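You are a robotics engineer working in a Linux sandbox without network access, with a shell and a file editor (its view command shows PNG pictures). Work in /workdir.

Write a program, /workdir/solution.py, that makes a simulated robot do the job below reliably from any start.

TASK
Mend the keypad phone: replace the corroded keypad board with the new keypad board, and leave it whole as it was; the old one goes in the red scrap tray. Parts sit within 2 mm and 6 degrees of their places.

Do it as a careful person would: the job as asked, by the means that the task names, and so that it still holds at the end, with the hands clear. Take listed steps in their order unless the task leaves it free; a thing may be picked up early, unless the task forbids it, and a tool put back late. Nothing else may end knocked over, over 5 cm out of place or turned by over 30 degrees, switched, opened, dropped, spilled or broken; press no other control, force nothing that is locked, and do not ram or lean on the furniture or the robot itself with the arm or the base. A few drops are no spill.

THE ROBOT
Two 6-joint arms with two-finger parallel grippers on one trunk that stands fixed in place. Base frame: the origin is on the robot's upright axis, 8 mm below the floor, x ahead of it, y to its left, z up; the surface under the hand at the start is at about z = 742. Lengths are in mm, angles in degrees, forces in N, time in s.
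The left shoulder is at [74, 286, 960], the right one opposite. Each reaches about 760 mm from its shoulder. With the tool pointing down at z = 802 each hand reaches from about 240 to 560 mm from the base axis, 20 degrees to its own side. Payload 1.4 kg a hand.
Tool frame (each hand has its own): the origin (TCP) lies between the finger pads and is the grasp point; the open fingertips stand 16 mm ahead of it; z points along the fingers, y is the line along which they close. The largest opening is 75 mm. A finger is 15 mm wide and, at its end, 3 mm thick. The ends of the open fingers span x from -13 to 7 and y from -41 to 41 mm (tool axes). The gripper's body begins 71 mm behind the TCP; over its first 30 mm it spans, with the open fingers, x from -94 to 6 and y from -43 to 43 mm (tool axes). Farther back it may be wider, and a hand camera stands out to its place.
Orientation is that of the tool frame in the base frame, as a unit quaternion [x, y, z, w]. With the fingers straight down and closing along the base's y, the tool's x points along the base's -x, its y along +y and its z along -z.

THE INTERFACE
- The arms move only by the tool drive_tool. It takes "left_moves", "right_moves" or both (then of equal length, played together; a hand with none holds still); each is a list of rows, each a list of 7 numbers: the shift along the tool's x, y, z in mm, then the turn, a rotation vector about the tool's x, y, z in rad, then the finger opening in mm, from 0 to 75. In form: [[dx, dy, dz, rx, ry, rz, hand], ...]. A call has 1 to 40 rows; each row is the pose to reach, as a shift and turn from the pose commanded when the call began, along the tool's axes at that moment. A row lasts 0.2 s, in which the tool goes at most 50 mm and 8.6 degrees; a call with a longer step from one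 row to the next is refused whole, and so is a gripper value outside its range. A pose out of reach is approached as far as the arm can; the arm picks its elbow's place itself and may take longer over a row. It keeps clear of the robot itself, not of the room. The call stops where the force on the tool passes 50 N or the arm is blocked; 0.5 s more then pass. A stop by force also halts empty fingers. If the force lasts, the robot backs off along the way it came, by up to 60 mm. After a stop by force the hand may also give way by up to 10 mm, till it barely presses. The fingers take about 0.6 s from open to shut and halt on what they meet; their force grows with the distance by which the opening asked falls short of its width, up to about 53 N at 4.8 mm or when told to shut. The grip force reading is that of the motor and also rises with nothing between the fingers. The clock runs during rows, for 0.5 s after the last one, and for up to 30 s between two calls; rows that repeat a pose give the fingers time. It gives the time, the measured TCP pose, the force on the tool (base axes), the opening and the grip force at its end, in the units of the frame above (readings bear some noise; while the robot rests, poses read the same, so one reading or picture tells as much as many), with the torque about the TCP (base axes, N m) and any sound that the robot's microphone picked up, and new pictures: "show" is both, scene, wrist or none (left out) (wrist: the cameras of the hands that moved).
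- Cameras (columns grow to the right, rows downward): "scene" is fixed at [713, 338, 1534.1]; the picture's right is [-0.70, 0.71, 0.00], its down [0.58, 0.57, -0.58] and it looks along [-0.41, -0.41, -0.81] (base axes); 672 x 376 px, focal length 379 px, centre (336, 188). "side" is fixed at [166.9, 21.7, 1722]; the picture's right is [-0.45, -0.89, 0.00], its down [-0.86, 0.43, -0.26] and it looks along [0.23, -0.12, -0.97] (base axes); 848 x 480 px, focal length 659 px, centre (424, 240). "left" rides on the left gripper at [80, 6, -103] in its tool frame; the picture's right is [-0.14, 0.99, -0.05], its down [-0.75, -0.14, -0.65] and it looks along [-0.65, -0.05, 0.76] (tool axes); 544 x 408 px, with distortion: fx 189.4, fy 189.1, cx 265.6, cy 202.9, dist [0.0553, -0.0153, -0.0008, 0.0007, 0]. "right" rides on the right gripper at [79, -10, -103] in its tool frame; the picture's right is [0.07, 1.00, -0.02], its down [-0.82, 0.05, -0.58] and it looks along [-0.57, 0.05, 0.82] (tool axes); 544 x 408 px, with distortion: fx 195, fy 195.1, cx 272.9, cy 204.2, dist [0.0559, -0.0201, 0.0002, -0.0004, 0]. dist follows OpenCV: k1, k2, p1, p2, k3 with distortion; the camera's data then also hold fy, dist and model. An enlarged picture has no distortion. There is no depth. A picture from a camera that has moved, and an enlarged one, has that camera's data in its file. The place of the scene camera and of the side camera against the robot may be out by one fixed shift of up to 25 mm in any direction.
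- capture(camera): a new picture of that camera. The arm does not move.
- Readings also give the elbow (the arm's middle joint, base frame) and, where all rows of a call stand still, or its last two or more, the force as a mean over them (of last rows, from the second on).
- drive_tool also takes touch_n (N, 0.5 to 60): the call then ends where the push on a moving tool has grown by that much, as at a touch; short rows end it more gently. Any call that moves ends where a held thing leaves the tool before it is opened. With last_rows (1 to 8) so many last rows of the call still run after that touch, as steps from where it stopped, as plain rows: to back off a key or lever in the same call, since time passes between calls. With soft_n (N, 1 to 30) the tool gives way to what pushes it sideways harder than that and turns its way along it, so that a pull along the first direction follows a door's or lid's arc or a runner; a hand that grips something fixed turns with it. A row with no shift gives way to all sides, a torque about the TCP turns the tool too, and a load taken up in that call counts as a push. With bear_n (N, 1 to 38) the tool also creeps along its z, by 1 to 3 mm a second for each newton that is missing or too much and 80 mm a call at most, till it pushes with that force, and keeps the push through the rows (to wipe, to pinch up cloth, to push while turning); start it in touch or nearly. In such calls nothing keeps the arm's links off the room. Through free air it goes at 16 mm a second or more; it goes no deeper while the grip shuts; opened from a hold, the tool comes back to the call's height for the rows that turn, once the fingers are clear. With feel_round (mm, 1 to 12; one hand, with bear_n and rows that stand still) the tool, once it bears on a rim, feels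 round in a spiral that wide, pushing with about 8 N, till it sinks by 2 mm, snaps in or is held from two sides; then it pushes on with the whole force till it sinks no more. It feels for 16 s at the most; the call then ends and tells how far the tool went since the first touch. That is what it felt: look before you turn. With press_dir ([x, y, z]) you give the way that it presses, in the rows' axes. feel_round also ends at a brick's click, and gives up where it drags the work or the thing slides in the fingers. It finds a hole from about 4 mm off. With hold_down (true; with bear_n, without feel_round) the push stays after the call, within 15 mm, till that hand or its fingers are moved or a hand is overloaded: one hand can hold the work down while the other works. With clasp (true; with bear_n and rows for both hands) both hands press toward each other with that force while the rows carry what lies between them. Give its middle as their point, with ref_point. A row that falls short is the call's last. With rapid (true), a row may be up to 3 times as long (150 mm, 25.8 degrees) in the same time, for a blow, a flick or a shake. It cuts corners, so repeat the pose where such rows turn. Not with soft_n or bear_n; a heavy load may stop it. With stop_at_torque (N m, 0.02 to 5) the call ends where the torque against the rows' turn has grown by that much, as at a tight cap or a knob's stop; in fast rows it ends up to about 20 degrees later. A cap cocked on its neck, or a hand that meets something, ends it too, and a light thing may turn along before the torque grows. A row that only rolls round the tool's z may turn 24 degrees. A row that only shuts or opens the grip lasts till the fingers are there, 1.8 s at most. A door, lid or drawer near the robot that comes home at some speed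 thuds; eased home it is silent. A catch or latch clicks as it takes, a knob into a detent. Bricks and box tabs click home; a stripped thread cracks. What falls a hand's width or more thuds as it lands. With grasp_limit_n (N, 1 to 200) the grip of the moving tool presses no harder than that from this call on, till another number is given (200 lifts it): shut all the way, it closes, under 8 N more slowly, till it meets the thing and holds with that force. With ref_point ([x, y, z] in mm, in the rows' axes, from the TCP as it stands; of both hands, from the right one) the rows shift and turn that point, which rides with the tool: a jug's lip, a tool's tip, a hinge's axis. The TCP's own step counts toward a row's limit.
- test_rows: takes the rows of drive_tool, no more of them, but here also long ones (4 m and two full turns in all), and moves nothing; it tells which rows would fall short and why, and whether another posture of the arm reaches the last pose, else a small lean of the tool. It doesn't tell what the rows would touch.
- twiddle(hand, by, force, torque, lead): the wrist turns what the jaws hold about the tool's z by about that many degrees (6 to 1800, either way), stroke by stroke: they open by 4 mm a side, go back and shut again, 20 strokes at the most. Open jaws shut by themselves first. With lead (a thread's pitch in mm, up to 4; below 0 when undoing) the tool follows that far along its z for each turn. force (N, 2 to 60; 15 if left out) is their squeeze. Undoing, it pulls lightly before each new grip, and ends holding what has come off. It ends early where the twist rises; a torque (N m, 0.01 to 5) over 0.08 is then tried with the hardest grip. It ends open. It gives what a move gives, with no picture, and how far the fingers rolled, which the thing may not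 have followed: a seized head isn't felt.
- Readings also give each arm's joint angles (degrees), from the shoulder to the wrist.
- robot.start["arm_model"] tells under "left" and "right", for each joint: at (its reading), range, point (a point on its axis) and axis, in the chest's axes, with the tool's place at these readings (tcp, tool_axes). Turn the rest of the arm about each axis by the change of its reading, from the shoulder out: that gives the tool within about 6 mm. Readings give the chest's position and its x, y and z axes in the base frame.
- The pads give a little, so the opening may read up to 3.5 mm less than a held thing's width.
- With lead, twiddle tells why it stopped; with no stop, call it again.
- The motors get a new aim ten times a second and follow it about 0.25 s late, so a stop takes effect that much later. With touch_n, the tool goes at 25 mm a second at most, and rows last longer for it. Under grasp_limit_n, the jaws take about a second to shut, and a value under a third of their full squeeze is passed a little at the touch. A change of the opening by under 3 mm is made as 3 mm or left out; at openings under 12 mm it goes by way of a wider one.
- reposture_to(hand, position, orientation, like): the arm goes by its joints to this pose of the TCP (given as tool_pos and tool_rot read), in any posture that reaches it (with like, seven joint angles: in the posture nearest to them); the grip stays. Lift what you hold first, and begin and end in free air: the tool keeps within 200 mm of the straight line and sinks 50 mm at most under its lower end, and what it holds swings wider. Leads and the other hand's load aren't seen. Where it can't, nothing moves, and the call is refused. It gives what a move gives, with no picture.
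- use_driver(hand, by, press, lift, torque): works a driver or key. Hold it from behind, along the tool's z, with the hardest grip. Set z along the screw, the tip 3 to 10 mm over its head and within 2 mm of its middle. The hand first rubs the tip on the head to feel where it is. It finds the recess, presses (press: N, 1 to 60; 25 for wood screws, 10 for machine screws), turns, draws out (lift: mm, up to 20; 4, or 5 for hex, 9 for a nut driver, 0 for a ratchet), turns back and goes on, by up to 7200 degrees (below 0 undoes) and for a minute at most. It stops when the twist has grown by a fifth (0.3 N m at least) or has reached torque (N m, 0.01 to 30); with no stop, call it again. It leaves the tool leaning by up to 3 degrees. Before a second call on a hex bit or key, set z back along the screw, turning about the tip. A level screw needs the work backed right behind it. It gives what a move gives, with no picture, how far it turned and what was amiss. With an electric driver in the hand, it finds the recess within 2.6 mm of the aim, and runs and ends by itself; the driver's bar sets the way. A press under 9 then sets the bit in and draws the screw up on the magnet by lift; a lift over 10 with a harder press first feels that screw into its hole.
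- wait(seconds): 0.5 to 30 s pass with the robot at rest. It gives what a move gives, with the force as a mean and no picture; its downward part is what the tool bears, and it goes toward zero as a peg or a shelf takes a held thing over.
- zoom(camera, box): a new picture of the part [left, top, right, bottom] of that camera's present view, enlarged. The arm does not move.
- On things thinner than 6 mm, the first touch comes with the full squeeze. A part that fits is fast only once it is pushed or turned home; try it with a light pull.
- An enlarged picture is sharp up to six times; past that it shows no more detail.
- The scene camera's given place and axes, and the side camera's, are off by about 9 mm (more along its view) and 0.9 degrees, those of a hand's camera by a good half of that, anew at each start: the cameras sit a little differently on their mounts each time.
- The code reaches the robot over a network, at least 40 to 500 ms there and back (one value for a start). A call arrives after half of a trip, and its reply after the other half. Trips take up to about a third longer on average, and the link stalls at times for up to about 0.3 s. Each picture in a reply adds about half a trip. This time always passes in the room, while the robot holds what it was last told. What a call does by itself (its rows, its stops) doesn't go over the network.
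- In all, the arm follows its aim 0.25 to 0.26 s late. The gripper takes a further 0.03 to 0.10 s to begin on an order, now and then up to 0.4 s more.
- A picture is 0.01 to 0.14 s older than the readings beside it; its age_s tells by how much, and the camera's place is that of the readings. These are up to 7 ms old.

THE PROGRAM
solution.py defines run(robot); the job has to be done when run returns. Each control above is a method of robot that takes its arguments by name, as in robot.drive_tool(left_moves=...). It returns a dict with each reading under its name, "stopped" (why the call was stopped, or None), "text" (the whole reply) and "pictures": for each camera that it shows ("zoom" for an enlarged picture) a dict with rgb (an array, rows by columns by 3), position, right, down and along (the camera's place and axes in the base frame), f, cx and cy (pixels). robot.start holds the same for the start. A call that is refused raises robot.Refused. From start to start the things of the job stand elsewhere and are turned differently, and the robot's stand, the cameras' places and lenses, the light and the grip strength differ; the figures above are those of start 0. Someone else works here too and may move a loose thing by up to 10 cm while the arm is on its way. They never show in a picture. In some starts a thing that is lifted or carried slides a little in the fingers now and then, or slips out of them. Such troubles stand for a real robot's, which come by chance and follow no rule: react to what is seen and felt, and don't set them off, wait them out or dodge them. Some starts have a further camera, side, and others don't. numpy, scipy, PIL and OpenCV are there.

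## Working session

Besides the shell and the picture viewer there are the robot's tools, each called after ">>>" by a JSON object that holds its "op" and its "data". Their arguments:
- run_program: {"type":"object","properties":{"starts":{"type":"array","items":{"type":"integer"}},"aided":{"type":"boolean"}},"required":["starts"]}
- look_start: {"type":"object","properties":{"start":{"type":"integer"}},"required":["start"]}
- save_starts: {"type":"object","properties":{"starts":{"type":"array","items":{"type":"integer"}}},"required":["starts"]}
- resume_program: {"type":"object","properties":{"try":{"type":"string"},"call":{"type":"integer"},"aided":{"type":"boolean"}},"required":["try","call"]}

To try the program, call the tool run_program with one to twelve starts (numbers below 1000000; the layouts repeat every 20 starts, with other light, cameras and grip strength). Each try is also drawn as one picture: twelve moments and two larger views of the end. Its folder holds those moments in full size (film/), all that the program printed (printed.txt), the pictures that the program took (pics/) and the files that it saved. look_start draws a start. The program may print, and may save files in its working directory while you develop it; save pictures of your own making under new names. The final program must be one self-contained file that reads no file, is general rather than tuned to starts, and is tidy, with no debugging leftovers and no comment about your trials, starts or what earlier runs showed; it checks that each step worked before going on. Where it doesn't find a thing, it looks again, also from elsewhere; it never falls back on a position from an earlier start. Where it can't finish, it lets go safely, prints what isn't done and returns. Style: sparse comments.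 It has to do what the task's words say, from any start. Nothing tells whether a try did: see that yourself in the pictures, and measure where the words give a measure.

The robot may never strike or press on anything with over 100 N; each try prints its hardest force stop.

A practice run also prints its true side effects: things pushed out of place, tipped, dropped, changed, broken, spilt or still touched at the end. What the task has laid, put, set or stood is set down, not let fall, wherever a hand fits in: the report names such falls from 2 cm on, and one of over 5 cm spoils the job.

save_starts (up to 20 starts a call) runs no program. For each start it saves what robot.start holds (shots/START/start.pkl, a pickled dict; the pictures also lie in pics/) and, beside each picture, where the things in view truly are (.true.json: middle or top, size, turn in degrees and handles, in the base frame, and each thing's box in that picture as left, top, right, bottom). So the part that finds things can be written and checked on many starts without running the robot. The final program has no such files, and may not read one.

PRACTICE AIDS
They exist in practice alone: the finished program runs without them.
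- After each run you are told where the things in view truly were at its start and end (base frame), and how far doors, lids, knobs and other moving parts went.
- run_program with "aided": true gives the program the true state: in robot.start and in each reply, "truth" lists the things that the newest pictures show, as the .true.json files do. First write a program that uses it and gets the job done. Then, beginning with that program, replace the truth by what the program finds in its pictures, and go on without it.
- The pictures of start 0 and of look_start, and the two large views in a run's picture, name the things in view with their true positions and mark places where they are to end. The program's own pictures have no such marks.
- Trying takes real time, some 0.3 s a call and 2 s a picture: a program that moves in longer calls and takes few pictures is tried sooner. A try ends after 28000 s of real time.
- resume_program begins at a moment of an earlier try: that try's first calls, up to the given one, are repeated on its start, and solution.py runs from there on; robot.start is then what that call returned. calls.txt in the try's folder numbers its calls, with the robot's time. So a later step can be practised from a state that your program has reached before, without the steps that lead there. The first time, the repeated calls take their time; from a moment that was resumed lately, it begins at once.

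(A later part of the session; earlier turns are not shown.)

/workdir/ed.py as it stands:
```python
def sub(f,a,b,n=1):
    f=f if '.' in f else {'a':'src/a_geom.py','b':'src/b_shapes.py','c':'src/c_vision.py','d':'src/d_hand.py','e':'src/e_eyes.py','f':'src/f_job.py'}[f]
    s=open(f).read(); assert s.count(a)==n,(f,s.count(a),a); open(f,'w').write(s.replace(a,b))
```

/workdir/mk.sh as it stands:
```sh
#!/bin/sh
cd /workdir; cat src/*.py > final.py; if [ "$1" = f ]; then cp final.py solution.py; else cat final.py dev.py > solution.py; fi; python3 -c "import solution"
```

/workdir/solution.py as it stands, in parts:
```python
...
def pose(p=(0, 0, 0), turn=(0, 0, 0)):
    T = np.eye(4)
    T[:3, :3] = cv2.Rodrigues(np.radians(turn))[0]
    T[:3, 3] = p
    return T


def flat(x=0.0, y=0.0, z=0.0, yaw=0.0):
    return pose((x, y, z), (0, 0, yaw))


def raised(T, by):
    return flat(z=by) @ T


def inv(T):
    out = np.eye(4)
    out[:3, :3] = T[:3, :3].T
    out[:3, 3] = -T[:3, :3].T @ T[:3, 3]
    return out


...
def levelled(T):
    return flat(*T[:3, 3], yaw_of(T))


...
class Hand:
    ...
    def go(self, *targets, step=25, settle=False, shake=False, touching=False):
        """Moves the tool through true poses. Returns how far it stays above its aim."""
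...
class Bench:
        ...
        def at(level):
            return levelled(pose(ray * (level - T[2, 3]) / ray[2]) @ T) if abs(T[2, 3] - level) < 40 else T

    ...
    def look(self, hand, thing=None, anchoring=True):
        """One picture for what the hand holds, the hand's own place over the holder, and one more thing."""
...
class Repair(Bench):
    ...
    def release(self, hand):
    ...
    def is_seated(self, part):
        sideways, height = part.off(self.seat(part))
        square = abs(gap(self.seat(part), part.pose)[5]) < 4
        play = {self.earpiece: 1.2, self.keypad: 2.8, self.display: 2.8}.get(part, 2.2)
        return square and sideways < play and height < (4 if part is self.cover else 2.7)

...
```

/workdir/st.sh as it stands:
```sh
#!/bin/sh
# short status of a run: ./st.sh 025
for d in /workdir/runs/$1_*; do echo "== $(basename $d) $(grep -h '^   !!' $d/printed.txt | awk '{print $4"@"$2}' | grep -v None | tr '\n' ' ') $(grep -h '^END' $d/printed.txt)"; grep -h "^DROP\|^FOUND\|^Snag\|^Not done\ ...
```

>>> {"op": "run_program", "data": {"starts": [92,4,5,10,11], "aided": true}}

```text
start 92: the program ran to its end; ended at 1862 s after 764 calls; force stops 0; side effects: none; picture: runs/062_start92/film.png
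truly, at the start (base frame, mm): new keypad board middle [484.0, -292.0, 740.0], turned -101.0 degrees; grey rubber keypad middle [352.0, -21.0, 758.0], turned -96.0 degrees; small phone display middle [396.0, -25.0, 757.0], turned -96.0 degrees; black back shell middle [374.0, -23.0, 747.0], turned -96.0 degrees; orange front cover middle [374.0, -23.0, 753.0], turned -96.0 degrees; scrap top [431.0, 319.0, 734.0], turned -113.0 degrees; narrow board rest middle [486.0, -293.0, 734.0], turned -76.0 degrees; red scrap tray middle [431.0, 319.0, 742.0], turned -113.0 degrees; leaflet middle [613.0, -21.0, 858.0], turned -100.0 degrees
truly, at the end (base frame, mm): new keypad board middle [484.0, -292.0, 740.0], turned -101.0 degrees; white mid frame middle [374.0, -23.0, 753.0], turned -96.0 degrees; grey rubber keypad middle [352.0, -21.0, 758.0], turned -96.0 degrees; small phone display middle [396.0, -25.0, 757.0], turned -96.0 degrees; gold earpiece middle [288.0, 74.0, 733.0], turned -94.0 degrees; black back shell middle [374.0, -23.0, 747.0], turned -96.0 degrees; orange front cover middle [298.0, -122.0, 739.0], turned -96.0 degrees; corroded keypad board middle [374.0, -23.0, 748.0], turned -96.0 degrees; scrap top [431.0, 319.0, 734.0], turned -113.0 degrees; red scrap tray middle [431.0, 319.0, 742.0], turned -113.0 degrees; leaflet middle [613.0, -21.0, 858.0], turned -100.0 degrees; narrow board rest middle [486.0, -293.0, 734.0], turned -76.0 degrees
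) err [0.6 1.  3.3] [-0.6 -0.6 -0.4] short 3.3 F [0.7 0.  2.7] shto e56
   v325 r earpiece r 4 q 1.00 [-0.1  0.   0.  -0.8  0.3  0.4] (426.3,-25.9,754.4 y-4.8 t0.0)
   v325 r phone holder r 4 q 0.96 [ 0.4 -0.9 -0.5 -0.  -0.  -0.1] (376.6,-23.2,735.9 y-5.5 t0.1)
    go r (431.9,-28.6,778.2 y-1.0 t8.1) err [-0.8 -1.  -1.3] [ 0.   0.1 -0. ] short -1.3 F [ 2.2  1.3 -1.6] sh e57
Snag: the earpiece doesn't go into its place.
> empty_hands t 1838
> put_on_table right (290.2,76.3,728.4 y-5.4 t0.0) t 1840
    go r (296.6,74.8,762.5 y-1.0 t7.8) err [-0.7 -1.5 -0.3] [ 0.2  0.  -0. ] short -0.3 F [-0.2  0.4  0. ] se e78
   v326 r earpiece r 4 q 1.00 [-0.1 -0.1 -0.   0.2  0.  -0.4] (289.4,74.6,746.0 y-5.7 t0.0)
    go r (296.7,75.1,742.5 y-0.6 t7.6) err [2.  1.9 4.5] [-0.6 -0.2  0.2] short 4.4 F [-0.4 -0.6  0.3] seto e77
    go r (296.7,75.1,745.9 y-0.6 t7.6) err [-0.2  0.1  2.4] [-0.1 -0.   0.2] short 2.4 F [-1.  -0.9  0.3] tose e78
   fingers 26.8 26.8
    go r (296.5,75.7,798.4 y-0.8 t7.7) err [0.4 0.9 2. ] [-0.3 -0.2 -0.1] short 1.9 F [ 0.   1.5 -0.5] se e75
   v327 r earpiece r 4 q 0.88 [ 0.2  1.3 -3.9 -0.1 -0.   1.9] (290.4,77.8,728.4 y-3.7 t0.0)
CRASH Tb (most recent call last):
  File "solution.py", line 1411, in attempt
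    return step(*parts)
  File "solution.py", line 1386, in check_riders
    self.install(rider)
    ~~~~~~~~~~~~^^^^^^^
  File "solution.py", line 1469, in g
    r=f(self,*a,**k)
  File "solution.py", line 1368, in install
    self.move(part, self.is_seated, lambda: [self.seat(part)], self.put_in_phone)
    ~~~~~~~~~^^^^^^^^^^^^^^^^^^^^^^^^^^^^^^^^^^^^^^^^^^^^^^^^^^^^^^^^^^^^^^^^^^^^
  File "solution.py", line 1358, in move
    (put if direct else self.put_on_table)(grasp[0], goal)
    ~~~~~~~~~~~~~~~~~~~~~~~~~~~~~~~~~~~~~~^^^^^^^^^^^^^^^^
  File "solution.py", line 1469, in g
    r=f(self,*a,**k)
  File "solution.py", line 1227, in put_in_phone
    raise Trouble(f"the {part.name} doesn't go into its place")
<run_path>.Trouble: the earpiece doesn't go into its place

The above exception was the direct cause of the following exception:

Tb (most recent call last):
  File "solution.py", line 1498, in run
    try: _run(robot)
         ~~~~^^^^^^^
  File "solution.py", line 1441, in run
    Repair(robot).mend()
    ~~~~~~~~~~~~~~~~~~^^
  File "solution.py", line 1529, in _mend
    s.attempt(s.check_riders)
    ~~~~~~~~~^^^^^^^^^^^^^^^^
  File "solution.py", line 1416, in attempt
    raise Trouble from trouble
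<run_path>.Trouble

END t 1862 cpu 49

start 4: the program ran to its end; ended at 1326 s after 567 calls; force stops 0; side effects: none; picture: runs/062_start4/film.png
truly, at the start (base frame, mm): new keypad board middle [321.0, -403.0, 753.0], turned -95.0 degrees; grey rubber keypad middle [269.0, -70.0, 772.0], turned -95.0 degrees; small phone display middle [314.0, -74.0, 770.0], turned -95.0 degrees; black back shell middle [292.0, -72.0, 760.0], turned -95.0 degrees; orange front cover middle [292.0, -72.0, 767.0], turned -95.0 degrees; scrap top [400.0, 220.0, 747.0], turned -148.0 degrees; leaflet middle [516.0, -99.0, 870.0], turned -102.0 degrees; narrow board rest middle [327.0, -401.0, 748.0], turned -95.0 degrees; red scrap tray middle [400.0, 220.0, 755.0], turned -148.0 degrees
truly, at the end (base frame, mm): new keypad board middle [321.0, -403.0, 753.0], turned -95.0 degrees; grey rubber keypad middle [270.0, -71.0, 772.0], turned -96.0 degrees; small phone display middle [314.0, -74.0, 770.0], turned -95.0 degrees; black back shell middle [292.0, -72.0, 760.0], turned -95.0 degrees; orange front cover middle [292.0, -72.0, 767.0], turned -95.0 degrees; scrap top [400.0, 220.0, 747.0], turned -148.0 degrees; narrow board rest middle [327.0, -401.0, 748.0], turned -95.0 degrees; coiled cable middle [347.0, 634.0, 915.0]; red scrap tray middle [400.0, 220.0, 755.0], turned -148.0 degrees; bottom right small parts cabinet drawer middle [537.0, 644.0, 937.0], slid to 0.0 (shut 0.0, open 125.0); third right small parts cabinet drawer middle [537.0, 644.0, 1010.0], slid to 0.0 (shut 0.0, open 125.0); leaflet middle [516.0, -99.0, 870.0], turned -102.0 degrees; second right small parts cabinet drawer middle [537.0, 644.0, 1083.0], slid to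 0.0 (shut 0.0, open 125.0)
truly, parts that move: bottom right small parts cabinet drawer slides from 0 (shut) to 125 (open) mm: 0 at the start, 0 to 0 on the way, 0 at the end; third right small parts cabinet drawer slides from 0 (shut) to 125 (open) mm: 0 at the start, 0 to 0 on the way, 0 at the end; second right small parts cabinet drawer slides from 0 (shut) to 125 (open) mm: 0 at the start, 0 to 0 on the way, 0 at the end
0.3)
     in holder front cover [-0.6 -0.4  1.3 -0.3  0.1 -0.4] [1.  1.5]
    go r (287.4,-76.6,793.7 y-5.2 t0.0) err [-0.3 -0.2 -0.9] [0.  0.3 0.2] short -0.9 F [-0.5  0.4 -1. ] se e110
   v227 r phone holder r 4 q 0.99 [-0.3  0.4  0.4 -0.  -0.  -0. ] (282.1,-75.7,745.6 y-5.3 t0.0)
   v227 r front cover r 4 q 0.96 [ 0.1  0.2 -0.2  0.5  0.1  0.2] (281.9,-76.2,752.8 y-5.4 t0.3)
     in holder front cover [-0.5 -0.2  1.   0.2  0.2 -0.2] [0.6 1.4]
    go r (287.4,-76.6,788.7 y-5.2 t0.0) err [ 0.  -0.1  0.6] [ 0.1 -0.   0. ] short 0.6 F [ 0.2 -0.2  0.3] se e111
    go r (287.4,-76.6,783.7 y-5.2 t0.0) err [1.7 1.7 2.7] [-0.4 -0.5 -0.1] short 2.9 F [1.5 0.6 1.2] seto e111
   !! 1286 right snap None [-1.  -0.8 24.5]
   bear right (0, 0, -26) [-1.  -0.8 24.5]
   bear right 0 [ 1.1 -0.8  2.3]
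   !! 1294 right pop None [ 1.1  0.5 -0.4]
    go r (287.4,-76.6,797.7 y-5.2 t0.0) err [-0.1 -0.2  0. ] [ 0.1 -0.1  0. ] short 0.0 F [ 1.1  0.5 -0.4] se e110
   fingers 75 74.9
   v228 r phone holder r 4 q 0.99 [ 0.5 -0.2 -0.1 -0.   0.1 -0.1] (282.9,-76.3,745.1 y-5.3 t0.1)
   v228 r front cover r 4 q 0.95 [ 0.1 -0.1  0.2 -0.3 -0.1 -0.2] (282.0,-76.3,752.9 y-5.6 t0.1)
     in holder front cover [-0.4 -0.2  1.2 -0.1  0.1 -0.4] [0.8 1.4]
    go r (287.4,-76.6,793.7 y-5.2 t0.0) err [-0.2 -0.3 -0.7] [ 0.1  0.2 -0.2] short -0.8 F [-0.1  0.5 -0.4] se e110
   v229 r phone holder r 4 q 0.99 [-0.1 -0.2 -0.1 -0.1 -0.1  0.1] (282.3,-76.3,745.1 y-5.1 t0.2)
   v229 r front cover r 4 q 0.95 [ 0.   0.2 -0.2  0.3  0.1  0.2] (282.0,-76.1,752.7 y-5.4 t0.3)
     in holder front cover [-0.4 -0.1  1.   0.2  0.2 -0.2] [0.5 1.3]
    go r (287.4,-76.6,788.7 y-5.2 t0.0) err [0.2 0.2 0. ] [-0.1 -0.2  0. ] short 0.1 F [ 0.   0.5 -0.1] se e111
    go r (287.4,-76.6,783.7 y-5.2 t0.0) err [0.9 1.  2.7] [-0.3 -0.1 -0.1] short 2.8 F [-0.3  0.2  0.8] seto e111
   !! 1312 right snap None [-0.9 -0.1 31.2]
   bear right (0, 0, -36) [-0.9 -0.1 31.2]
   bear right 0 [-0.5  0.2  1.4]
    go r (287.4,-76.6,797.7 y-5.2 t0.0) err [-0.5  0.2 -0. ] [ 0.1  0.  -0.1] short -0.1 F [-1.1 -1.4 -0.8] se e110
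   fingers 75 74.9
   v230 r phone holder r 4 q 0.99 [-0.  -0.6 -0.2  0.   0.1 -0.2] (282.3,-76.7,745.0 y-5.4 t0.1)
   v230 r front cover r 4 q 0.93 [ 0.1 -0.1 -0.9 -0.3 -0.1  0.1] (282.2,-76.2,751.9 y-5.2 t0.2)
     in holder front cover [-0.2 -0.1  0.1 -0.1  0.1 -0. ] [0.3 0.3]
The phone ok
    go r (250.0,-400.0,927.2 y0.0 t0.0) err [-0.2  1.4 -1.3] [ 0.3 -0.2  0.1] short -1.3 F [ 0.   0.7 -1.6]  e118
END t 1326 cpu 32

start 5: the program ran to its end; ended at 1065 s after 404 calls; force stops 0; side effects: none; picture: runs/062_start5/film.png
truly, at the start (base frame, mm): new keypad board middle [520.0, -190.0, 736.0], turned -75.0 degrees; grey rubber keypad middle [457.0, -71.0, 754.0], turned -79.0 degrees; small phone display middle [500.0, -63.0, 752.0], turned -79.0 degrees; black back shell middle [479.0, -67.0, 742.0], turned -79.0 degrees; orange front cover middle [479.0, -67.0, 749.0], turned -79.0 degrees; scrap top [517.0, 303.0, 730.0], turned -95.0 degrees; red scrap tray middle [517.0, 303.0, 738.0], turned -95.0 degrees; narrow board rest middle [515.0, -192.0, 730.0], turned -45.0 degrees; leaflet middle [751.0, -25.0, 858.0], turned -77.0 degrees
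truly, at the end (base frame, mm): new keypad board middle [520.0, -190.0, 736.0], turned -75.0 degrees; grey rubber keypad middle [458.0, -71.0, 754.0], turned -79.0 degrees; small phone display middle [500.0, -63.0, 752.0], turned -79.0 degrees; black back shell middle [479.0, -67.0, 742.0], turned -79.0 degrees; orange front cover middle [479.0, -67.0, 749.0], turned -79.0 degrees; scrap top [517.0, 303.0, 730.0], turned -95.0 degrees; red scrap tray middle [517.0, 303.0, 738.0], turned -95.0 degrees; narrow board rest middle [515.0, -192.0, 730.0], turned -45.0 degrees; bottom right small parts cabinet drawer middle [520.0, 688.0, 920.0], slid to 0.0 (shut 0.0, open 125.0); third right small parts cabinet drawer middle [520.0, 688.0, 993.0], slid to 0.0 (shut 0.0, open 125.0); second right small parts cabinet drawer middle [520.0, 688.0, 1066.0], slid to 0.0 (shut 0.0, open 125.0); top drawer middle [356.0, 805.0, 770.0], slid to 0.0 (shut 0.0, open 475.0)
truly, parts that move: bottom right small parts cabinet drawer slides from 0 (shut) to 125 (open) mm: 0 at the start, 0 to 0 on the way, 0 at the end; second right small parts cabinet drawer slides from 0 (shut) to 125 (open) mm: 0 at the start, 0 to 0 on the way, 0 at the end; top drawer slides from 0 (shut) to 475 (open) mm: 0 at the start, 0 to 0 on the way, 0 at the end; third right small parts cabinet drawer slides from 0 (shut) to 125 (open) mm: 0 at the start, 0 to 0 on the way, 0 at the end
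0.1)
   v154 r front cover r 4 q 0.95 [-0.6 -0.5 -1.9 -0.2  0.2 -0. ] (485.9,-69.2,739.8 y10.4 t0.0)
     in holder front cover [-0.2 -0.2  1.3 -0.   0.   0.1] [0.4 1.3]
> press_cover t 1005
    go r (490.2,-68.2,780.5 y10.3 t5.0) err [1.1 1.2 2. ] [-0.1 -0.3 -0.1] short 2.0 F [0.1 0.2 0.2] se e47
   v155 r phone holder r 4 q 0.99 [-0.2 -0.4 -0.1 -0.  -0.1 -0.2] (486.0,-69.4,732.1 y10.1 t0.1)
   v155 r front cover r 4 q 0.96 [ 0.   0.  -0.   0.   0.   0.1] (485.9,-69.1,739.8 y10.5 t0.0)
     in holder front cover [-0.2 -0.1  1.3 -0.   0.   0.2] [0.4 1.3]
    go r (490.2,-68.2,775.5 y10.3 t5.0) err [-0.2 -1.1 -1.8] [0.  0.1 0.2] short -1.8 F [2.1 1.9 0.3] se e48
    go r (490.2,-68.2,770.5 y10.3 t5.0) err [0.2 0.4 2.9] [-0.   0.1  0. ] short 3.0 F [2.6 1.  2.7] seto e47
   bear right (0, 0, -16) [-2.5 -0.8 14.7]
   bear right 0 [1.5 1.5 1.4]
    go r (490.2,-68.2,784.5 y10.3 t5.0) err [ 0.3 -0.3  0.8] [-0.   0.2 -0.1] short 0.9 F [ 3.5  2.4 -0.3] se e46
   fingers 75 75.0
   v156 r phone holder r 4 q 0.98 [-0.1 -0.   0.2  0.1  0.1  0.2] (485.9,-69.0,732.5 y10.5 t0.1)
   v156 r front cover r 4 q 0.96 [ 0.4  0.2 -0.1  0.2 -0.  -0.6] (486.3,-68.8,739.8 y9.9 t0.2)
     in holder front cover [ 0.2  0.1  1.2  0.2 -0.  -0.4] [0.7 1.3]
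    go r (490.2,-68.2,780.5 y10.3 t5.0) err [0.8 0.3 2. ] [ 0.1 -0.2 -0.2] short 2.0 F [-2.4 -0.9  0.3] se e47
   v157 r phone holder r 4 q 0.99 [ 0.4 -0.2 -0.4 -0.  -0.  -0. ] (486.4,-69.1,731.9 y10.3 t0.1)
   v157 r front cover r 4 q 0.96 [ 0.   0.2 -0.   0.2 -0.   0.1] (486.3,-68.7,739.7 y10.0 t0.4)
     in holder front cover [ 0.3  0.3  1.2  0.4 -0.  -0.3] [0.7 1.4]
    go r (490.2,-68.2,775.5 y10.3 t5.0) err [-0.9  0.8 -0.6] [-0.1  0.1 -0. ] short -0.5 F [-2.6 -1.7  0.2] se e48
    go r (490.2,-68.2,770.5 y10.3 t5.0) err [2.5 1.3 6.5] [-0.1 -0.8 -0.1] short 6.3 F [2.2 1.1 0. ] seto e48
   !! 1049 right snap None [-0.7  0.2 24.6]
   bear right (0, 0, -26) [-0.7  0.2 24.6]
   bear right 0 [2.2 2.1 1.1]
    go r (490.2,-68.2,784.5 y10.3 t5.0) err [1.7 0.3 0. ] [ 0.1 -0.3 -0. ] short -0.0 F [-0.1  0.1  0.1] se e46
   fingers 75 75.0
   v158 r phone holder r 4 q 0.99 [-0.3 -0.2  0.5  0.   0.1 -0. ] (485.8,-69.2,732.7 y10.2 t0.1)
   v158 r front cover r 4 q 0.94 [-0.3 -0.2 -1.1 -0.3 -0.   0.1] (486.0,-68.9,738.6 y10.1 t0.1)
     in holder front cover [-0.   0.1  0.1  0.1 -0.  -0.1] [0.3 0.2]
The phone ok
    go r (250.0,-400.0,914.3 y0.0 t0.0) err [ 1.9 -0.7 -2. ] [ 0.4 -0.3  0.2] short -2.1 F [ 2.  -0.9  0.1]  e121
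END t 1064 cpu 23

start 10: the program ran to its end; ended at 1676 s after 1064 calls; force stops 0; side effects: none; picture: runs/062_start10/film.png
truly, at the start (base frame, mm): new keypad board middle [522.0, -256.0, 748.0], turned 65.0 degrees; grey rubber keypad middle [408.0, 55.0, 766.0], turned -91.0 degrees; small phone display middle [453.0, 54.0, 764.0], turned -91.0 degrees; black back shell middle [431.0, 55.0, 754.0], turned -91.0 degrees; orange front cover middle [431.0, 55.0, 761.0], turned -91.0 degrees; scrap top [437.0, 320.0, 742.0], turned -89.0 degrees; red scrap tray middle [437.0, 320.0, 750.0], turned -89.0 degrees; narrow board rest middle [518.0, -258.0, 742.0], turned -134.0 degrees; leaflet middle [723.0, 56.0, 880.0], turned -90.0 degrees
truly, at the end (base frame, mm): new keypad board middle [522.0, -256.0, 748.0], turned 65.0 degrees; white mid frame middle [430.0, 55.0, 760.0], turned -91.0 degrees; grey rubber keypad middle [408.0, 56.0, 766.0], turned -91.0 degrees; small phone display middle [452.0, 54.0, 764.0], turned -91.0 degrees; gold earpiece middle [340.0, 45.0, 742.0], turned -82.0 degrees; black back shell middle [431.0, 55.0, 754.0], turned -91.0 degrees; orange front cover middle [343.0, 159.0, 747.0], turned -92.0 degrees; corroded keypad board middle [431.0, 55.0, 756.0], turned -91.0 degrees; scrap top [437.0, 320.0, 742.0], turned -89.0 degrees; red scrap tray middle [437.0, 320.0, 750.0], turned -89.0 degrees; privacy film pack middle [167.0, -620.0, 647.0], turned -1.0 degrees; narrow board rest middle [518.0, -258.0, 742.0], turned -134.0 degrees; screen glass pack middle [162.0, -651.0, 644.0], turned -2.0 degrees; coiled cable middle [377.0, 822.0, 909.0]; earpiece pack middle [153.0, -682.0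, 633.0], turned -1.0 degrees; privacy film pack middle [172.0, -710.0, 641.0], turned -2.0 degrees
t0.0)
   v414 r earpiece r 14 q 0.15 [-14.7  -7.8  -6.    0.    0.    0.1] (688.9,335.5,729.9 y-123.6 t0.0)
   v414 r earpiece r 14 q 0.38 [ 2.8 -0.6 -6.   0.   0.   1.1] (689.2,316.8,729.9 y-32.6 t0.0)
    go r (250.0,-400.0,919.9 y0.0 t0.0) err [2.5 0.8 1.2] [-0.1  0.3  0.1] short 1.4 F [0.7 1.2 0.1]  e118
    go l (455.1,428.6,915.9 y0.4 t0.0) err [0.9 2.2 1.8] [-0.2 -1.   0. ] short 2.0 F [-3.5  0.8 -1.1]  e56
> spot left earpiece False t 1673
   v415 l earpiece r 14 q 0.02 [-4.8 -1.1 -6.   0.   0.   0. ] (429.9,205.2,729.9 y90.0 t0.0)
   v415 l earpiece r 14 q 0.02 [-1.1  4.8 -6.   0.   0.  -0. ] (429.9,205.2,729.9 y180.0 t0.0)
   v415 l earpiece r 14 q 0.02 [ 4.8  1.1 -6.   0.   0.   0. ] (429.9,205.2,729.9 y-90.0 t0.0)
   v415 l earpiece r 14 q 0.02 [ 1.1 -4.8 -6.   0.   0.  -0. ] (429.9,205.2,729.9 y-0.0 t0.0)
   v416 l earpiece r 14 q 0.02 [ 2.3  0.7 -6.   0.   0.  -0. ] (459.5,521.2,729.9 y26.6 t0.0)
   v416 l earpiece r 14 q 0.02 [ 0.7 -2.3 -6.   0.   0.   0. ] (459.5,521.2,729.9 y116.6 t0.0)
   v416 l earpiece r 14 q 0.02 [-2.3 -0.7 -6.   0.   0.  -0. ] (459.5,521.2,729.9 y-153.4 t0.0)
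   v416 l earpiece r 14 q 0.02 [-0.7  2.3 -6.   0.   0.   0. ] (459.5,521.2,729.9 y-63.4 t0.0)
Snag: the earpiece isn't found.
> empty_hands t 1673
CRASH Tb (most recent call last):
  File "solution.py", line 1411, in attempt
    return step(*parts)
  File "solution.py", line 1386, in check_riders
    self.install(rider)
    ~~~~~~~~~~~~^^^^^^^
  File "solution.py", line 1469, in g
    r=f(self,*a,**k)
  File "solution.py", line 1368, in install
    self.move(part, self.is_seated, lambda: [self.seat(part)], self.put_in_phone)
    ~~~~~~~~~^^^^^^^^^^^^^^^^^^^^^^^^^^^^^^^^^^^^^^^^^^^^^^^^^^^^^^^^^^^^^^^^^^^^
  File "solution.py", line 1343, in move
    self.search(thing)
    ~~~~~~~~~~~^^^^^^^
  File "solution.py", line 1469, in g
    r=f(self,*a,**k)
  File "solution.py", line 883, in search
    raise Trouble(f"the {thing.name} isn't found")
<run_path>.Trouble: the earpiece isn't found

The above exception was the direct cause of the following exception:

Tb (most recent call last):
  File "solution.py", line 1498, in run
    try: _run(robot)
         ~~~~^^^^^^^
  File "solution.py", line 1441, in run
    Repair(robot).mend()
    ~~~~~~~~~~~~~~~~~~^^
  File "solution.py", line 1529, in _mend
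    s.attempt(s.check_riders)
    ~~~~~~~~~^^^^^^^^^^^^^^^^
  File "solution.py", line 1416, in attempt
    raise Trouble from trouble
<run_path>.Trouble

END t 1676 cpu 120

start 11: the program ran to its end; ended at 1219 s after 440 calls; force stops 0; side effects: none; picture: runs/062_start11/film.png
truly, at the start (base frame, mm): new keypad board middle [490.0, -78.0, 752.0], turned -83.0 degrees; grey rubber keypad middle [342.0, 144.0, 772.0], turned -77.0 degrees; small phone display middle [386.0, 154.0, 770.0], turned -77.0 degrees; black back shell middle [365.0, 149.0, 759.0], turned -77.0 degrees; orange front cover middle [365.0, 149.0, 766.0], turned -77.0 degrees; scrap top [291.0, 457.0, 747.0], turned -76.0 degrees; red scrap tray middle [291.0, 457.0, 755.0], turned -76.0 degrees; narrow board rest middle [490.0, -79.0, 747.0], turned -105.0 degrees; leaflet middle [659.0, 212.0, 885.0], turned -76.0 degrees
truly, at the end (base frame, mm): new keypad board middle [490.0, -78.0, 752.0], turned -83.0 degrees; white mid frame middle [365.0, 149.0, 766.0], turned -76.0 degrees; grey rubber keypad middle [342.0, 144.0, 772.0], turned -76.0 degrees; small phone display middle [386.0, 155.0, 770.0], turned -76.0 degrees; black back shell middle [365.0, 149.0, 759.0], turned -77.0 degrees; orange front cover middle [365.0, 149.0, 766.0], turned -77.0 degrees; scrap top [291.0, 457.0, 747.0], turned -76.0 degrees; red scrap tray middle [291.0, 457.0, 755.0], turned -76.0 degrees; privacy film pack middle [278.0, -570.0, 651.0], turned 13.0 degrees; screen glass pack middle [281.0, -601.0, 653.0], turned 12.0 degrees; earpiece pack middle [279.0, -634.0, 641.0], turned 13.0 degrees; privacy film pack middle [306.0, -656.0, 644.0], turned 12.0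 degrees; lens guard pack middle [307.0, -685.0, 643.0], turned 13.0 degrees; narrow board rest middle [490.0, -79.0, 747.0], turned -105.0 degrees
truly, parts that move: bottom right small parts cabinet drawer slides from 0 (shut) to 125 (open) mm: 0 at the start, 0 to 0 on the way, 0 at the end; third right small parts cabinet drawer slides from 0 (shut) to 125 (open) mm: 0 at the start, 0 to 0 on the way, 0 at the end
cover r 4 q 0.95 [-0.   0.  -0.1 -0.3 -0.1  0. ] (361.2,143.4,755.9 y11.8 t0.2)
     in holder front cover [-0.2 -0.3  1.5 -0.1  0.1  0.1] [0.4 1.7]
> press_cover t 1158
    go l (366.3,144.7,796.7 y11.7 t0.0) err [ 0.4 -0.2  0.5] [0.1 0.  0. ] short 0.5 F [-1.6  0.9 -0.1] se e102
   v177 l phone holder r 4 q 0.98 [ 0.3  0.1 -0.3  0.2 -0.  -0. ] (361.6,143.9,747.4 y11.7 t0.2)
   v177 l front cover r 4 q 0.95 [ 0.1  0.1 -0.2 -0.3 -0.1  0. ] (361.3,143.5,755.7 y11.8 t0.4)
     in holder front cover [-0.1 -0.2  1.3 -0.4  0.   0.1] [0.3 1.5]
    go l (366.3,144.7,791.7 y11.7 t0.0) err [-0.3  0.1  0.1] [ 0. -0.  0.] short 0.1 F [-0.2 -0.7 -1. ] se e103
    go l (366.3,144.7,786.7 y11.7 t0.0) err [1.1 0.2 3.2] [ 0.2 -0.1  0. ] short 3.2 F [ 0.4 -0.1  1.5] seto e103
   bear left (0, 0, -16) [ 0.2  0.6 16.1]
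   bear left 0 [0.4 0.1 2.8]
    go l (366.3,144.7,800.7 y11.7 t0.0) err [-1.  -0.4  0.8] [0.1 0.1 0.1] short 0.8 F [-1.4  0.8  0.1] se e102
   fingers 75 75.1
   v178 l phone holder r 4 q 0.99 [ 0.  -0.5  0.1 -0.1 -0.  -0. ] (361.5,143.2,747.9 y11.7 t0.1)
   v178 l front cover r 4 q 0.95 [-0.5  0.2  0.1  0.1  0.  -0.3] (360.8,143.6,755.8 y11.5 t0.3)
     in holder front cover [-0.6  0.   1.4 -0.3  0.  -0.3] [0.7 1.5]
    go l (366.3,144.7,796.7 y11.7 t0.0) err [ 0.1  0.6 -0.6] [-0.2 -0.1 -0. ] short -0.6 F [ 0.  -0.4  0. ] se e102
   v179 l phone holder r 4 q 0.98 [ 0.3  0.4  0.3 -0.  -0.1  0.1] (361.6,144.1,748.0 y11.8 t0.1)
   v179 l front cover r 4 q 0.96 [-0.  -0.   0.   0.2  0.  -0. ] (360.8,143.6,755.8 y11.4 t0.1)
     in holder front cover [-0.6  0.   1.4 -0.1  0.1 -0.3] [0.8 1.5]
    go l (366.3,144.7,791.7 y11.7 t0.0) err [ 0.6  0.1 -0.2] [-0.1  0.1  0.1] short -0.2 F [-1.9  1.9  1.4] se e102
    go l (366.3,144.7,786.7 y11.7 t0.0) err [ 2.9 -0.7  2.8] [ 0.3 -0.6 -0.2] short 2.8 F [1.4 0.2 1.2] seto e103
   !! 1203 left snap None [ 0.  -1.2 24.2]
   bear left (0, 0, -26) [ 0.  -1.2 24.2]
   bear left 0 [-0.3  0.2  1.4]
    go l (366.3,144.7,800.7 y11.7 t0.0) err [ 0.1  0.  -0.6] [ 0.   0.  -0.2] short -0.6 F [ 0.3 -0.9 -0.7] se e102
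   fingers 75 75.1
   v180 l phone holder r 4 q 0.99 [-0.6 -0.1 -0.1 -0.1  0.2 -0.1] (360.8,143.4,747.6 y11.6 t0.2)
   v180 l front cover r 4 q 0.94 [ 0.5 -0.  -1.2 -0.2 -0.1  0.3] (361.3,143.7,754.6 y11.7 t0.3)
     in holder front cover [-0.1  0.   0.2 -0.3 -0.   0. ] [0.1 0.3]
The phone ok
    go l (250.0,400.0,929.8 y0.0 t0.0) err [-1.5  0.6 -4. ] [-0.2  0.7 -0.4] short -4.0 F [ 1.1  0.3 -0.9]  e118
END t 1219 cpu 25
```

```bash
cd /workdir; echo "    print('='*2400)" >> dev.py; ./st.sh 062; grep -n "in holder\|earpiece r 4\|shto\|Snag\|^> " runs/062_start92/printed.txt | tail -64 | head -48 | cut -c1-135
```

```text
== 062_start10 pop@116  END t 1676 cpu 120
      1 FOUND at first [49.  -0.1  4. ] yaw 0 tilt 0 (-0.1,0.1,0.2 y-0.1 t0.3)
      1 DROP [51.  -1.1  5. ] yaw -18 tilt 11 v034 t 228
      3 Snag: the earpiece doesn't go into its place.
      6 Snag: the earpiece isn't found.
      1 CRASH Tb (most recent call last):
== 062_start11 pop@148 snap@1203  END t 1219 cpu 25
      1 FOUND at first [51.4  0.4  3. ] yaw 0 tilt 0 (0.2,-0.0,0.0 y0.3 t0.2)
      1 DROP [52.2 -0.8  5. ] yaw -13 tilt 8 v034 t 259
      1 FOUND [50.4 -0.2  4. ] yaw 0 tilt 0 (0.0,0.3,0.0 y-0.2 t0.1) [] v069 t 471
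      1 DROP [51.4 -0.5  5. ] yaw -9 tilt 19 v074 t 519
      1 FOUND [51.4 -0.5  5. ] yaw -9 tilt 19 (-0.7,0.0,0.0 y-3.3 t0.2) ['gold earpiece'] v078 t 525
      1 DROP [50.4  0.7  5. ] yaw 12 tilt 23 v084 t 583
      2 Snag: the earpiece doesn't go into its place.
      1 FOUND [51.4  0.4  4. ] yaw 0 tilt 0 (-0.1,0.1,0.0 y-0.7 t0.1) [] v164 t 1078
      1 The phone ok
== 062_start4 pop@107 snap@1286 pop@1294 snap@1312  END t 1326 cpu 32
      1 FOUND at first [50.2 -0.6  4. ] yaw 0 tilt 0 (0.0,0.0,0.1 y0.4 t0.1)
      1 Snag (harness) the grip on the earpiece is 18.4 mm wide
      1 DROP [50.2 -0.6  4. ] yaw 0 tilt 0 v027 t 193
      1 FOUND [50.2 -0.6  4. ] yaw 0 tilt 0 (-0.0,-0.2,0.2 y-0.1 t0.2) [] v031 t 198
      1 DROP [51.2  0.5  5. ] yaw -18 tilt 9 v036 t 238
      1 Snag: the earpiece doesn't go into its place.
      1 FOUND [50.2  0.4  4. ] yaw 0 tilt 0 (-0.3,0.1,0.1 y0.3 t0.1) [] v089 t 510
      1 DROP [51.2 -0.5  5. ] yaw 14 tilt 9 v094 t 550
      2 Snag: the earpiece isn't seen in the hand.
      3 Snag: the earpiece doesn't go into its place.
      1 FOUND [50.2 -0.6  4. ] yaw 0 tilt 0 (-0.0,-0.2,0.2 y-0.9 t0.2) [] v212 t 1164
      1 The phone ok
== 062_start5 pop@179 snap@1049  END t 1064 cpu 23
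      1 FOUND at first [48.8 -0.3  4. ] yaw 0 tilt 0 (-0.2,0.0,0.1 y-0.3 t0.0)
      1 DROP [50.2  1.4  5. ] yaw 21 tilt 21 v043 t 288
      1 Snag: the earpiece isn't seen where it was put.
      2 Snag: the earpiece doesn't go into its place.
      1 FOUND [47.8  0.7  4. ] yaw -180 tilt 0 (0.0,-0.3,0.2 y-0.6 t0.1) [] v131 t 851
      1 Snag (harness) the right arm stopped in row 2 (right hand): the held thing left the tool; the commanded pose is now the 
      1 DROP [47.8  0.7  4. ] yaw -180 tilt 0 v133 t 889
      1 FOUND [47.9 -0.1  4. ] yaw -180 tilt 0 (-0.6,0.1,0.1 y0.2 t0.1) [] v137 t 894
      1 Snag (harness) the grip on the earpiece is 17.2 mm wide
      1 DROP [47.9 -0.1  4. ] yaw -180 tilt 0 v139 t 928
      1 FOUND [47.9 -0.1  4. ] yaw -180 tilt 0 (-0.4,-0.4,0.1 y-0.2 t0.1) [] v143 t 933
      1 The phone ok
== 062_start92 pop@112  END t 1862 cpu 49
      1 FOUND at first [50.2  0.3  4. ] yaw 0 tilt 0 (-0.1,-0.1,0.2 y-0.6 t0.3)
      1 DROP [51.2  0.4  5. ] yaw -18 tilt 9 v030 t 225
      1 FOUND [49.4 -0.8  4. ] yaw 2 tilt 0 (-0.2,-0.2,0.2 y2.1 t0.3) [] v051 t 321
      1 Snag (harness) the earpiece isn't seen where it was put
      1 DROP [50.1  1.2  5. ] yaw -16 tilt 24 v056 t 370
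      9 Snag: the earpiece doesn't go into its place.
      1 CRASH Tb (most recent call last):
999:   v280 r earpiece r 4 q 1.00 [-0.  -0.   0.  -0.6  0.1  0.1] (427.4,-26.7,753.6 y-5.8 t0.0)
1002:   v281 r earpiece r 4 q 1.00 [ 0.   0.1  0.   0.  -0.5 -1.4] (425.3,-28.7,760.8 y-7.2 t0.0)
1005:   v282 r earpiece r 4 q 1.00 [ 0.1 -0.1  0.  -0.5 -0.   0.4] (426.8,-26.0,759.9 y-5.3 t0.0)
1008:   v283 r earpiece r 4 q 1.00 [-0.1 -0.  -0.   0.  -0.4 -0. ] (425.7,-27.3,756.7 y-5.6 t0.0)
1010:    go r (433.1,-28.4,767.8 y-4.0 t3.8) err [1.  1.2 2.5] [-0.4 -0.3 -0.1] short 2.5 F [ 0.2 -0.3  1.8] shto e56
1011:   v284 r earpiece r 4 q 1.00 [-0.1 -0.1  0.  -0.5 -0.  -0.1] (426.8,-26.0,753.7 y-5.7 t0.0)
1014:   v285 r earpiece r 4 q 1.00 [ 0.1  0.   0.   0.1 -0.4 -0.3] (425.7,-28.6,761.0 y-6.1 t0.0)
1017:   v286 r earpiece r 4 q 1.00 [ 0.  -0.1  0.  -0.4  0.  -0.5] (426.9,-26.1,761.2 y-6.2 t0.0)
1020:   v287 r earpiece r 4 q 1.00 [ 0.   0.1  0.   0.1 -0.5  0.8] (424.3,-27.6,756.1 y-4.8 t0.0)
1023:   v288 r earpiece r 4 q 1.00 [ 0.   0.   0.  -0.  -0.4 -0.8] (424.6,-27.1,756.6 y-6.3 t0.0)
1026:   v289 r earpiece r 4 q 1.00 [ 0.  -0.1  0.  -0.1 -0.1  0.2] (427.4,-28.4,760.6 y-5.4 t0.0)
1029:   v290 r earpiece r 4 q 1.00 [-0.   0.1  0.   0.1 -0.2  1. ] (424.1,-26.7,757.0 y-4.6 t0.0)
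1031:    go r (433.4,-28.7,767.5 y-4.2 t5.6) err [ 1.8 -0.   3.1] [-0.2 -0.3  0.1] short 3.1 F [-4.8 -2.   0.2] shto e54
1032:   v291 r earpiece r 4 q 1.00 [ 0.   0.1 -0.  -0.3  0.  -1.6] (427.7,-27.2,754.2 y-7.3 t0.0)
1035:Snag: the earpiece doesn't go into its place.
1036:> empty_hands t 1659
1037:> put_on_table right (290.2,76.3,728.4 y-5.7 t0.0) t 1662
1039:   v292 r earpiece r 4 q 1.00 [-0.  -0.2 -0.   0.1 -0.1  0.4] (290.3,75.4,746.4 y-5.5 t0.0)
1044:   v293 r earpiece r 4 q 0.94 [-0.5  0.2 -1.9 -0.1  0.2  0.7] (291.2,76.6,728.4 y-4.9 t0.0)
1048:     in holder mid frame [-0.4 -0.2  0.4  0.1  0.3  0. ] [0.4 0.7]
1051:     in holder keypad [ 0.6 -0.4 -0.1 -0.1 -0.3 -0. ] [0.8 0.2]
1054:     in holder display [-0.4 -0.2  0.1 -0.1 -0.3  0.1] [0.5 0.3]
1055:> take_off earpiece t 1690
1056:> install earpiece t 1690
1057:> pick earpiece right 0 0 t 1690
1059:   v297 r earpiece r 4 q 0.56 [-0.5 -2.2  0.   0.   0.   0. ] (290.5,74.4,728.4 y-4.9 t0.0)
1062:   v298 r earpiece r 4 q 0.94 [ 0.1 -0.1  0.   0.   0.   0.4] (290.6,74.3,728.4 y-4.5 t0.0)
1064:   v299 r earpiece r 4 q 0.81 [-0.7  0.2  0.   0.   0.  -0.3] (289.9,74.6,728.4 y-4.8 t0.0)
1068:   v300 r earpiece r 4 q 1.00 [ 0.1  2.1 -0.  -0.4  0.2 -0.5] (291.1,78.3,777.9 y-5.3 t0.0)
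1069:> put_in_phone right (425.6,-27.1,752.1 y-5.4 t0.3) t 1718
1071:   v301 r earpiece r 4 q 1.00 [ 0.1  0.7 -0.  -0.3  0.1 -1.3] (427.5,-25.8,764.4 y-6.9 t0.0)
1074:   v302 r earpiece r 4 q 1.00 [ 0.  -0.6  0.  -0.2 -0.4  0.3] (424.8,-27.3,756.4 y-4.9 t0.0)
1077:   v303 r earpiece r 4 q 1.00 [ 0.   0.1  0.   0.2 -0.6  1.1] (423.0,-28.3,756.6 y-4.4 t0.0)
1080:   v304 r earpiece r 4 q 1.00 [ 0.   0.1 -0.  -0.1 -0.2  0.3] (425.8,-27.1,757.7 y-5.3 t0.0)
1083:   v305 r earpiece r 4 q 1.00 [ 0.1 -0.1  0.  -0.2 -0.4 -1.5] (424.6,-28.1,757.8 y-7.0 t0.0)
1086:   v306 r earpiece r 4 q 1.00 [ 0.1  0.2  0.   0.  -0.7 -0.5] (424.1,-27.9,754.0 y-6.0 t0.0)
1088:    go r (431.4,-28.2,767.6 y-3.4 t2.6) err [2.4 2.1 3. ] [-0.4 -0.4  0.1] short 3.0 F [0.6 0.8 0.8] shto e56
1089:   v307 r earpiece r 4 q 1.00 [-0.1 -0.5  0.  -0.5  0.1 -0. ] (427.9,-25.3,754.1 y-5.6 t0.0)
1092:   v308 r earpiece r 4 q 1.00 [ 0.   0.3 -0.  -0.1 -0.2  1. ] (425.2,-27.1,761.5 y-4.5 t0.0)
1095:   v309 r earpiece r 4 q 1.00 [-0.  -0.1  0.  -0.5 -0.  -0.1] (427.5,-26.9,762.4 y-5.7 t0.0)
1098:   v310 r earpiece r 4 q 1.00 [ 0.1 -0.3  0.  -0.2 -0.4 -1. ] (425.8,-27.1,757.1 y-6.6 t0.0)
1100:    go r (431.5,-28.0,767.5 y-3.1 t3.8) err [1.5 1.1 3. ] [-0.2 -0.2  0. ] short 3.0 F [-0.4 -0.3 -0.3] shto e57
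1101:   v311 r earpiece r 4 q 1.00 [-0.1  0.1 -0.  -0.4 -0.1  1.1] (427.1,-25.9,754.1 y-4.4 t0.0)
1104:   v312 r earpiece r 4 q 1.00 [ 0.   0.6 -0.  -0.3  0.  -2.2] (427.2,-25.4,765.0 y-7.6 t0.0)
1107:   v313 r earpiece r 4 q 1.00 [ 0.1 -0.6  0.   0.  -0.4  1.6] (424.0,-27.3,754.5 y-3.7 t0.0)
1110:   v314 r earpiece r 4 q 1.00 [ 0.1 -0.1  0.  -0.1 -0.4  0.1] (426.0,-27.2,758.4 y-5.3 t0.0)
1113:   v315 r earpiece r 4 q 1.00 [-0.1  0.1 -0.  -0.3  0.1 -1.1] (426.4,-25.4,762.3 y-6.3 t0.0)
1116:   v316 r earpiece r 4 q 1.00 [-0.   0.  -0.  -0.2 -0.2  0.2] (425.2,-27.5,759.5 y-5.2 t0.0)
```

```bash
cd /workdir && cat > e_.py <<'E'
from ed import sub
sub('e','''            return at(thing.pose[2, 3])
''','''            return at(thing.pose[2, 3]) @ inv(levelled(thing.pose)) @ thing.pose
''')
sub('f','''            hand.go(raised(goal, -1) @ inv(hand.grip), step=1.2, shake=True, touching=True)
            self.look(hand)
            if self.is_seated(part):
                self.release(hand)
                return
''','''            aim = raised(goal, -1)
            for _ in range(5 if part is self.earpiece else 1):  # nothing guides the earpiece in
                hand.go(aim @ inv(hand.grip), step=1.2, shake=True, touching=True)
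                self.look(hand)
                if self.is_seated(part):
                    self.release(hand)
                    return
                aim = flat(*0.8 * (goal - part.pose)[:2, 3]) @ aim
''')
E
python e_.py && ./mk.sh && cat askew.py >> solution.py && python -c "import solution"
```

```text
(no output)
```

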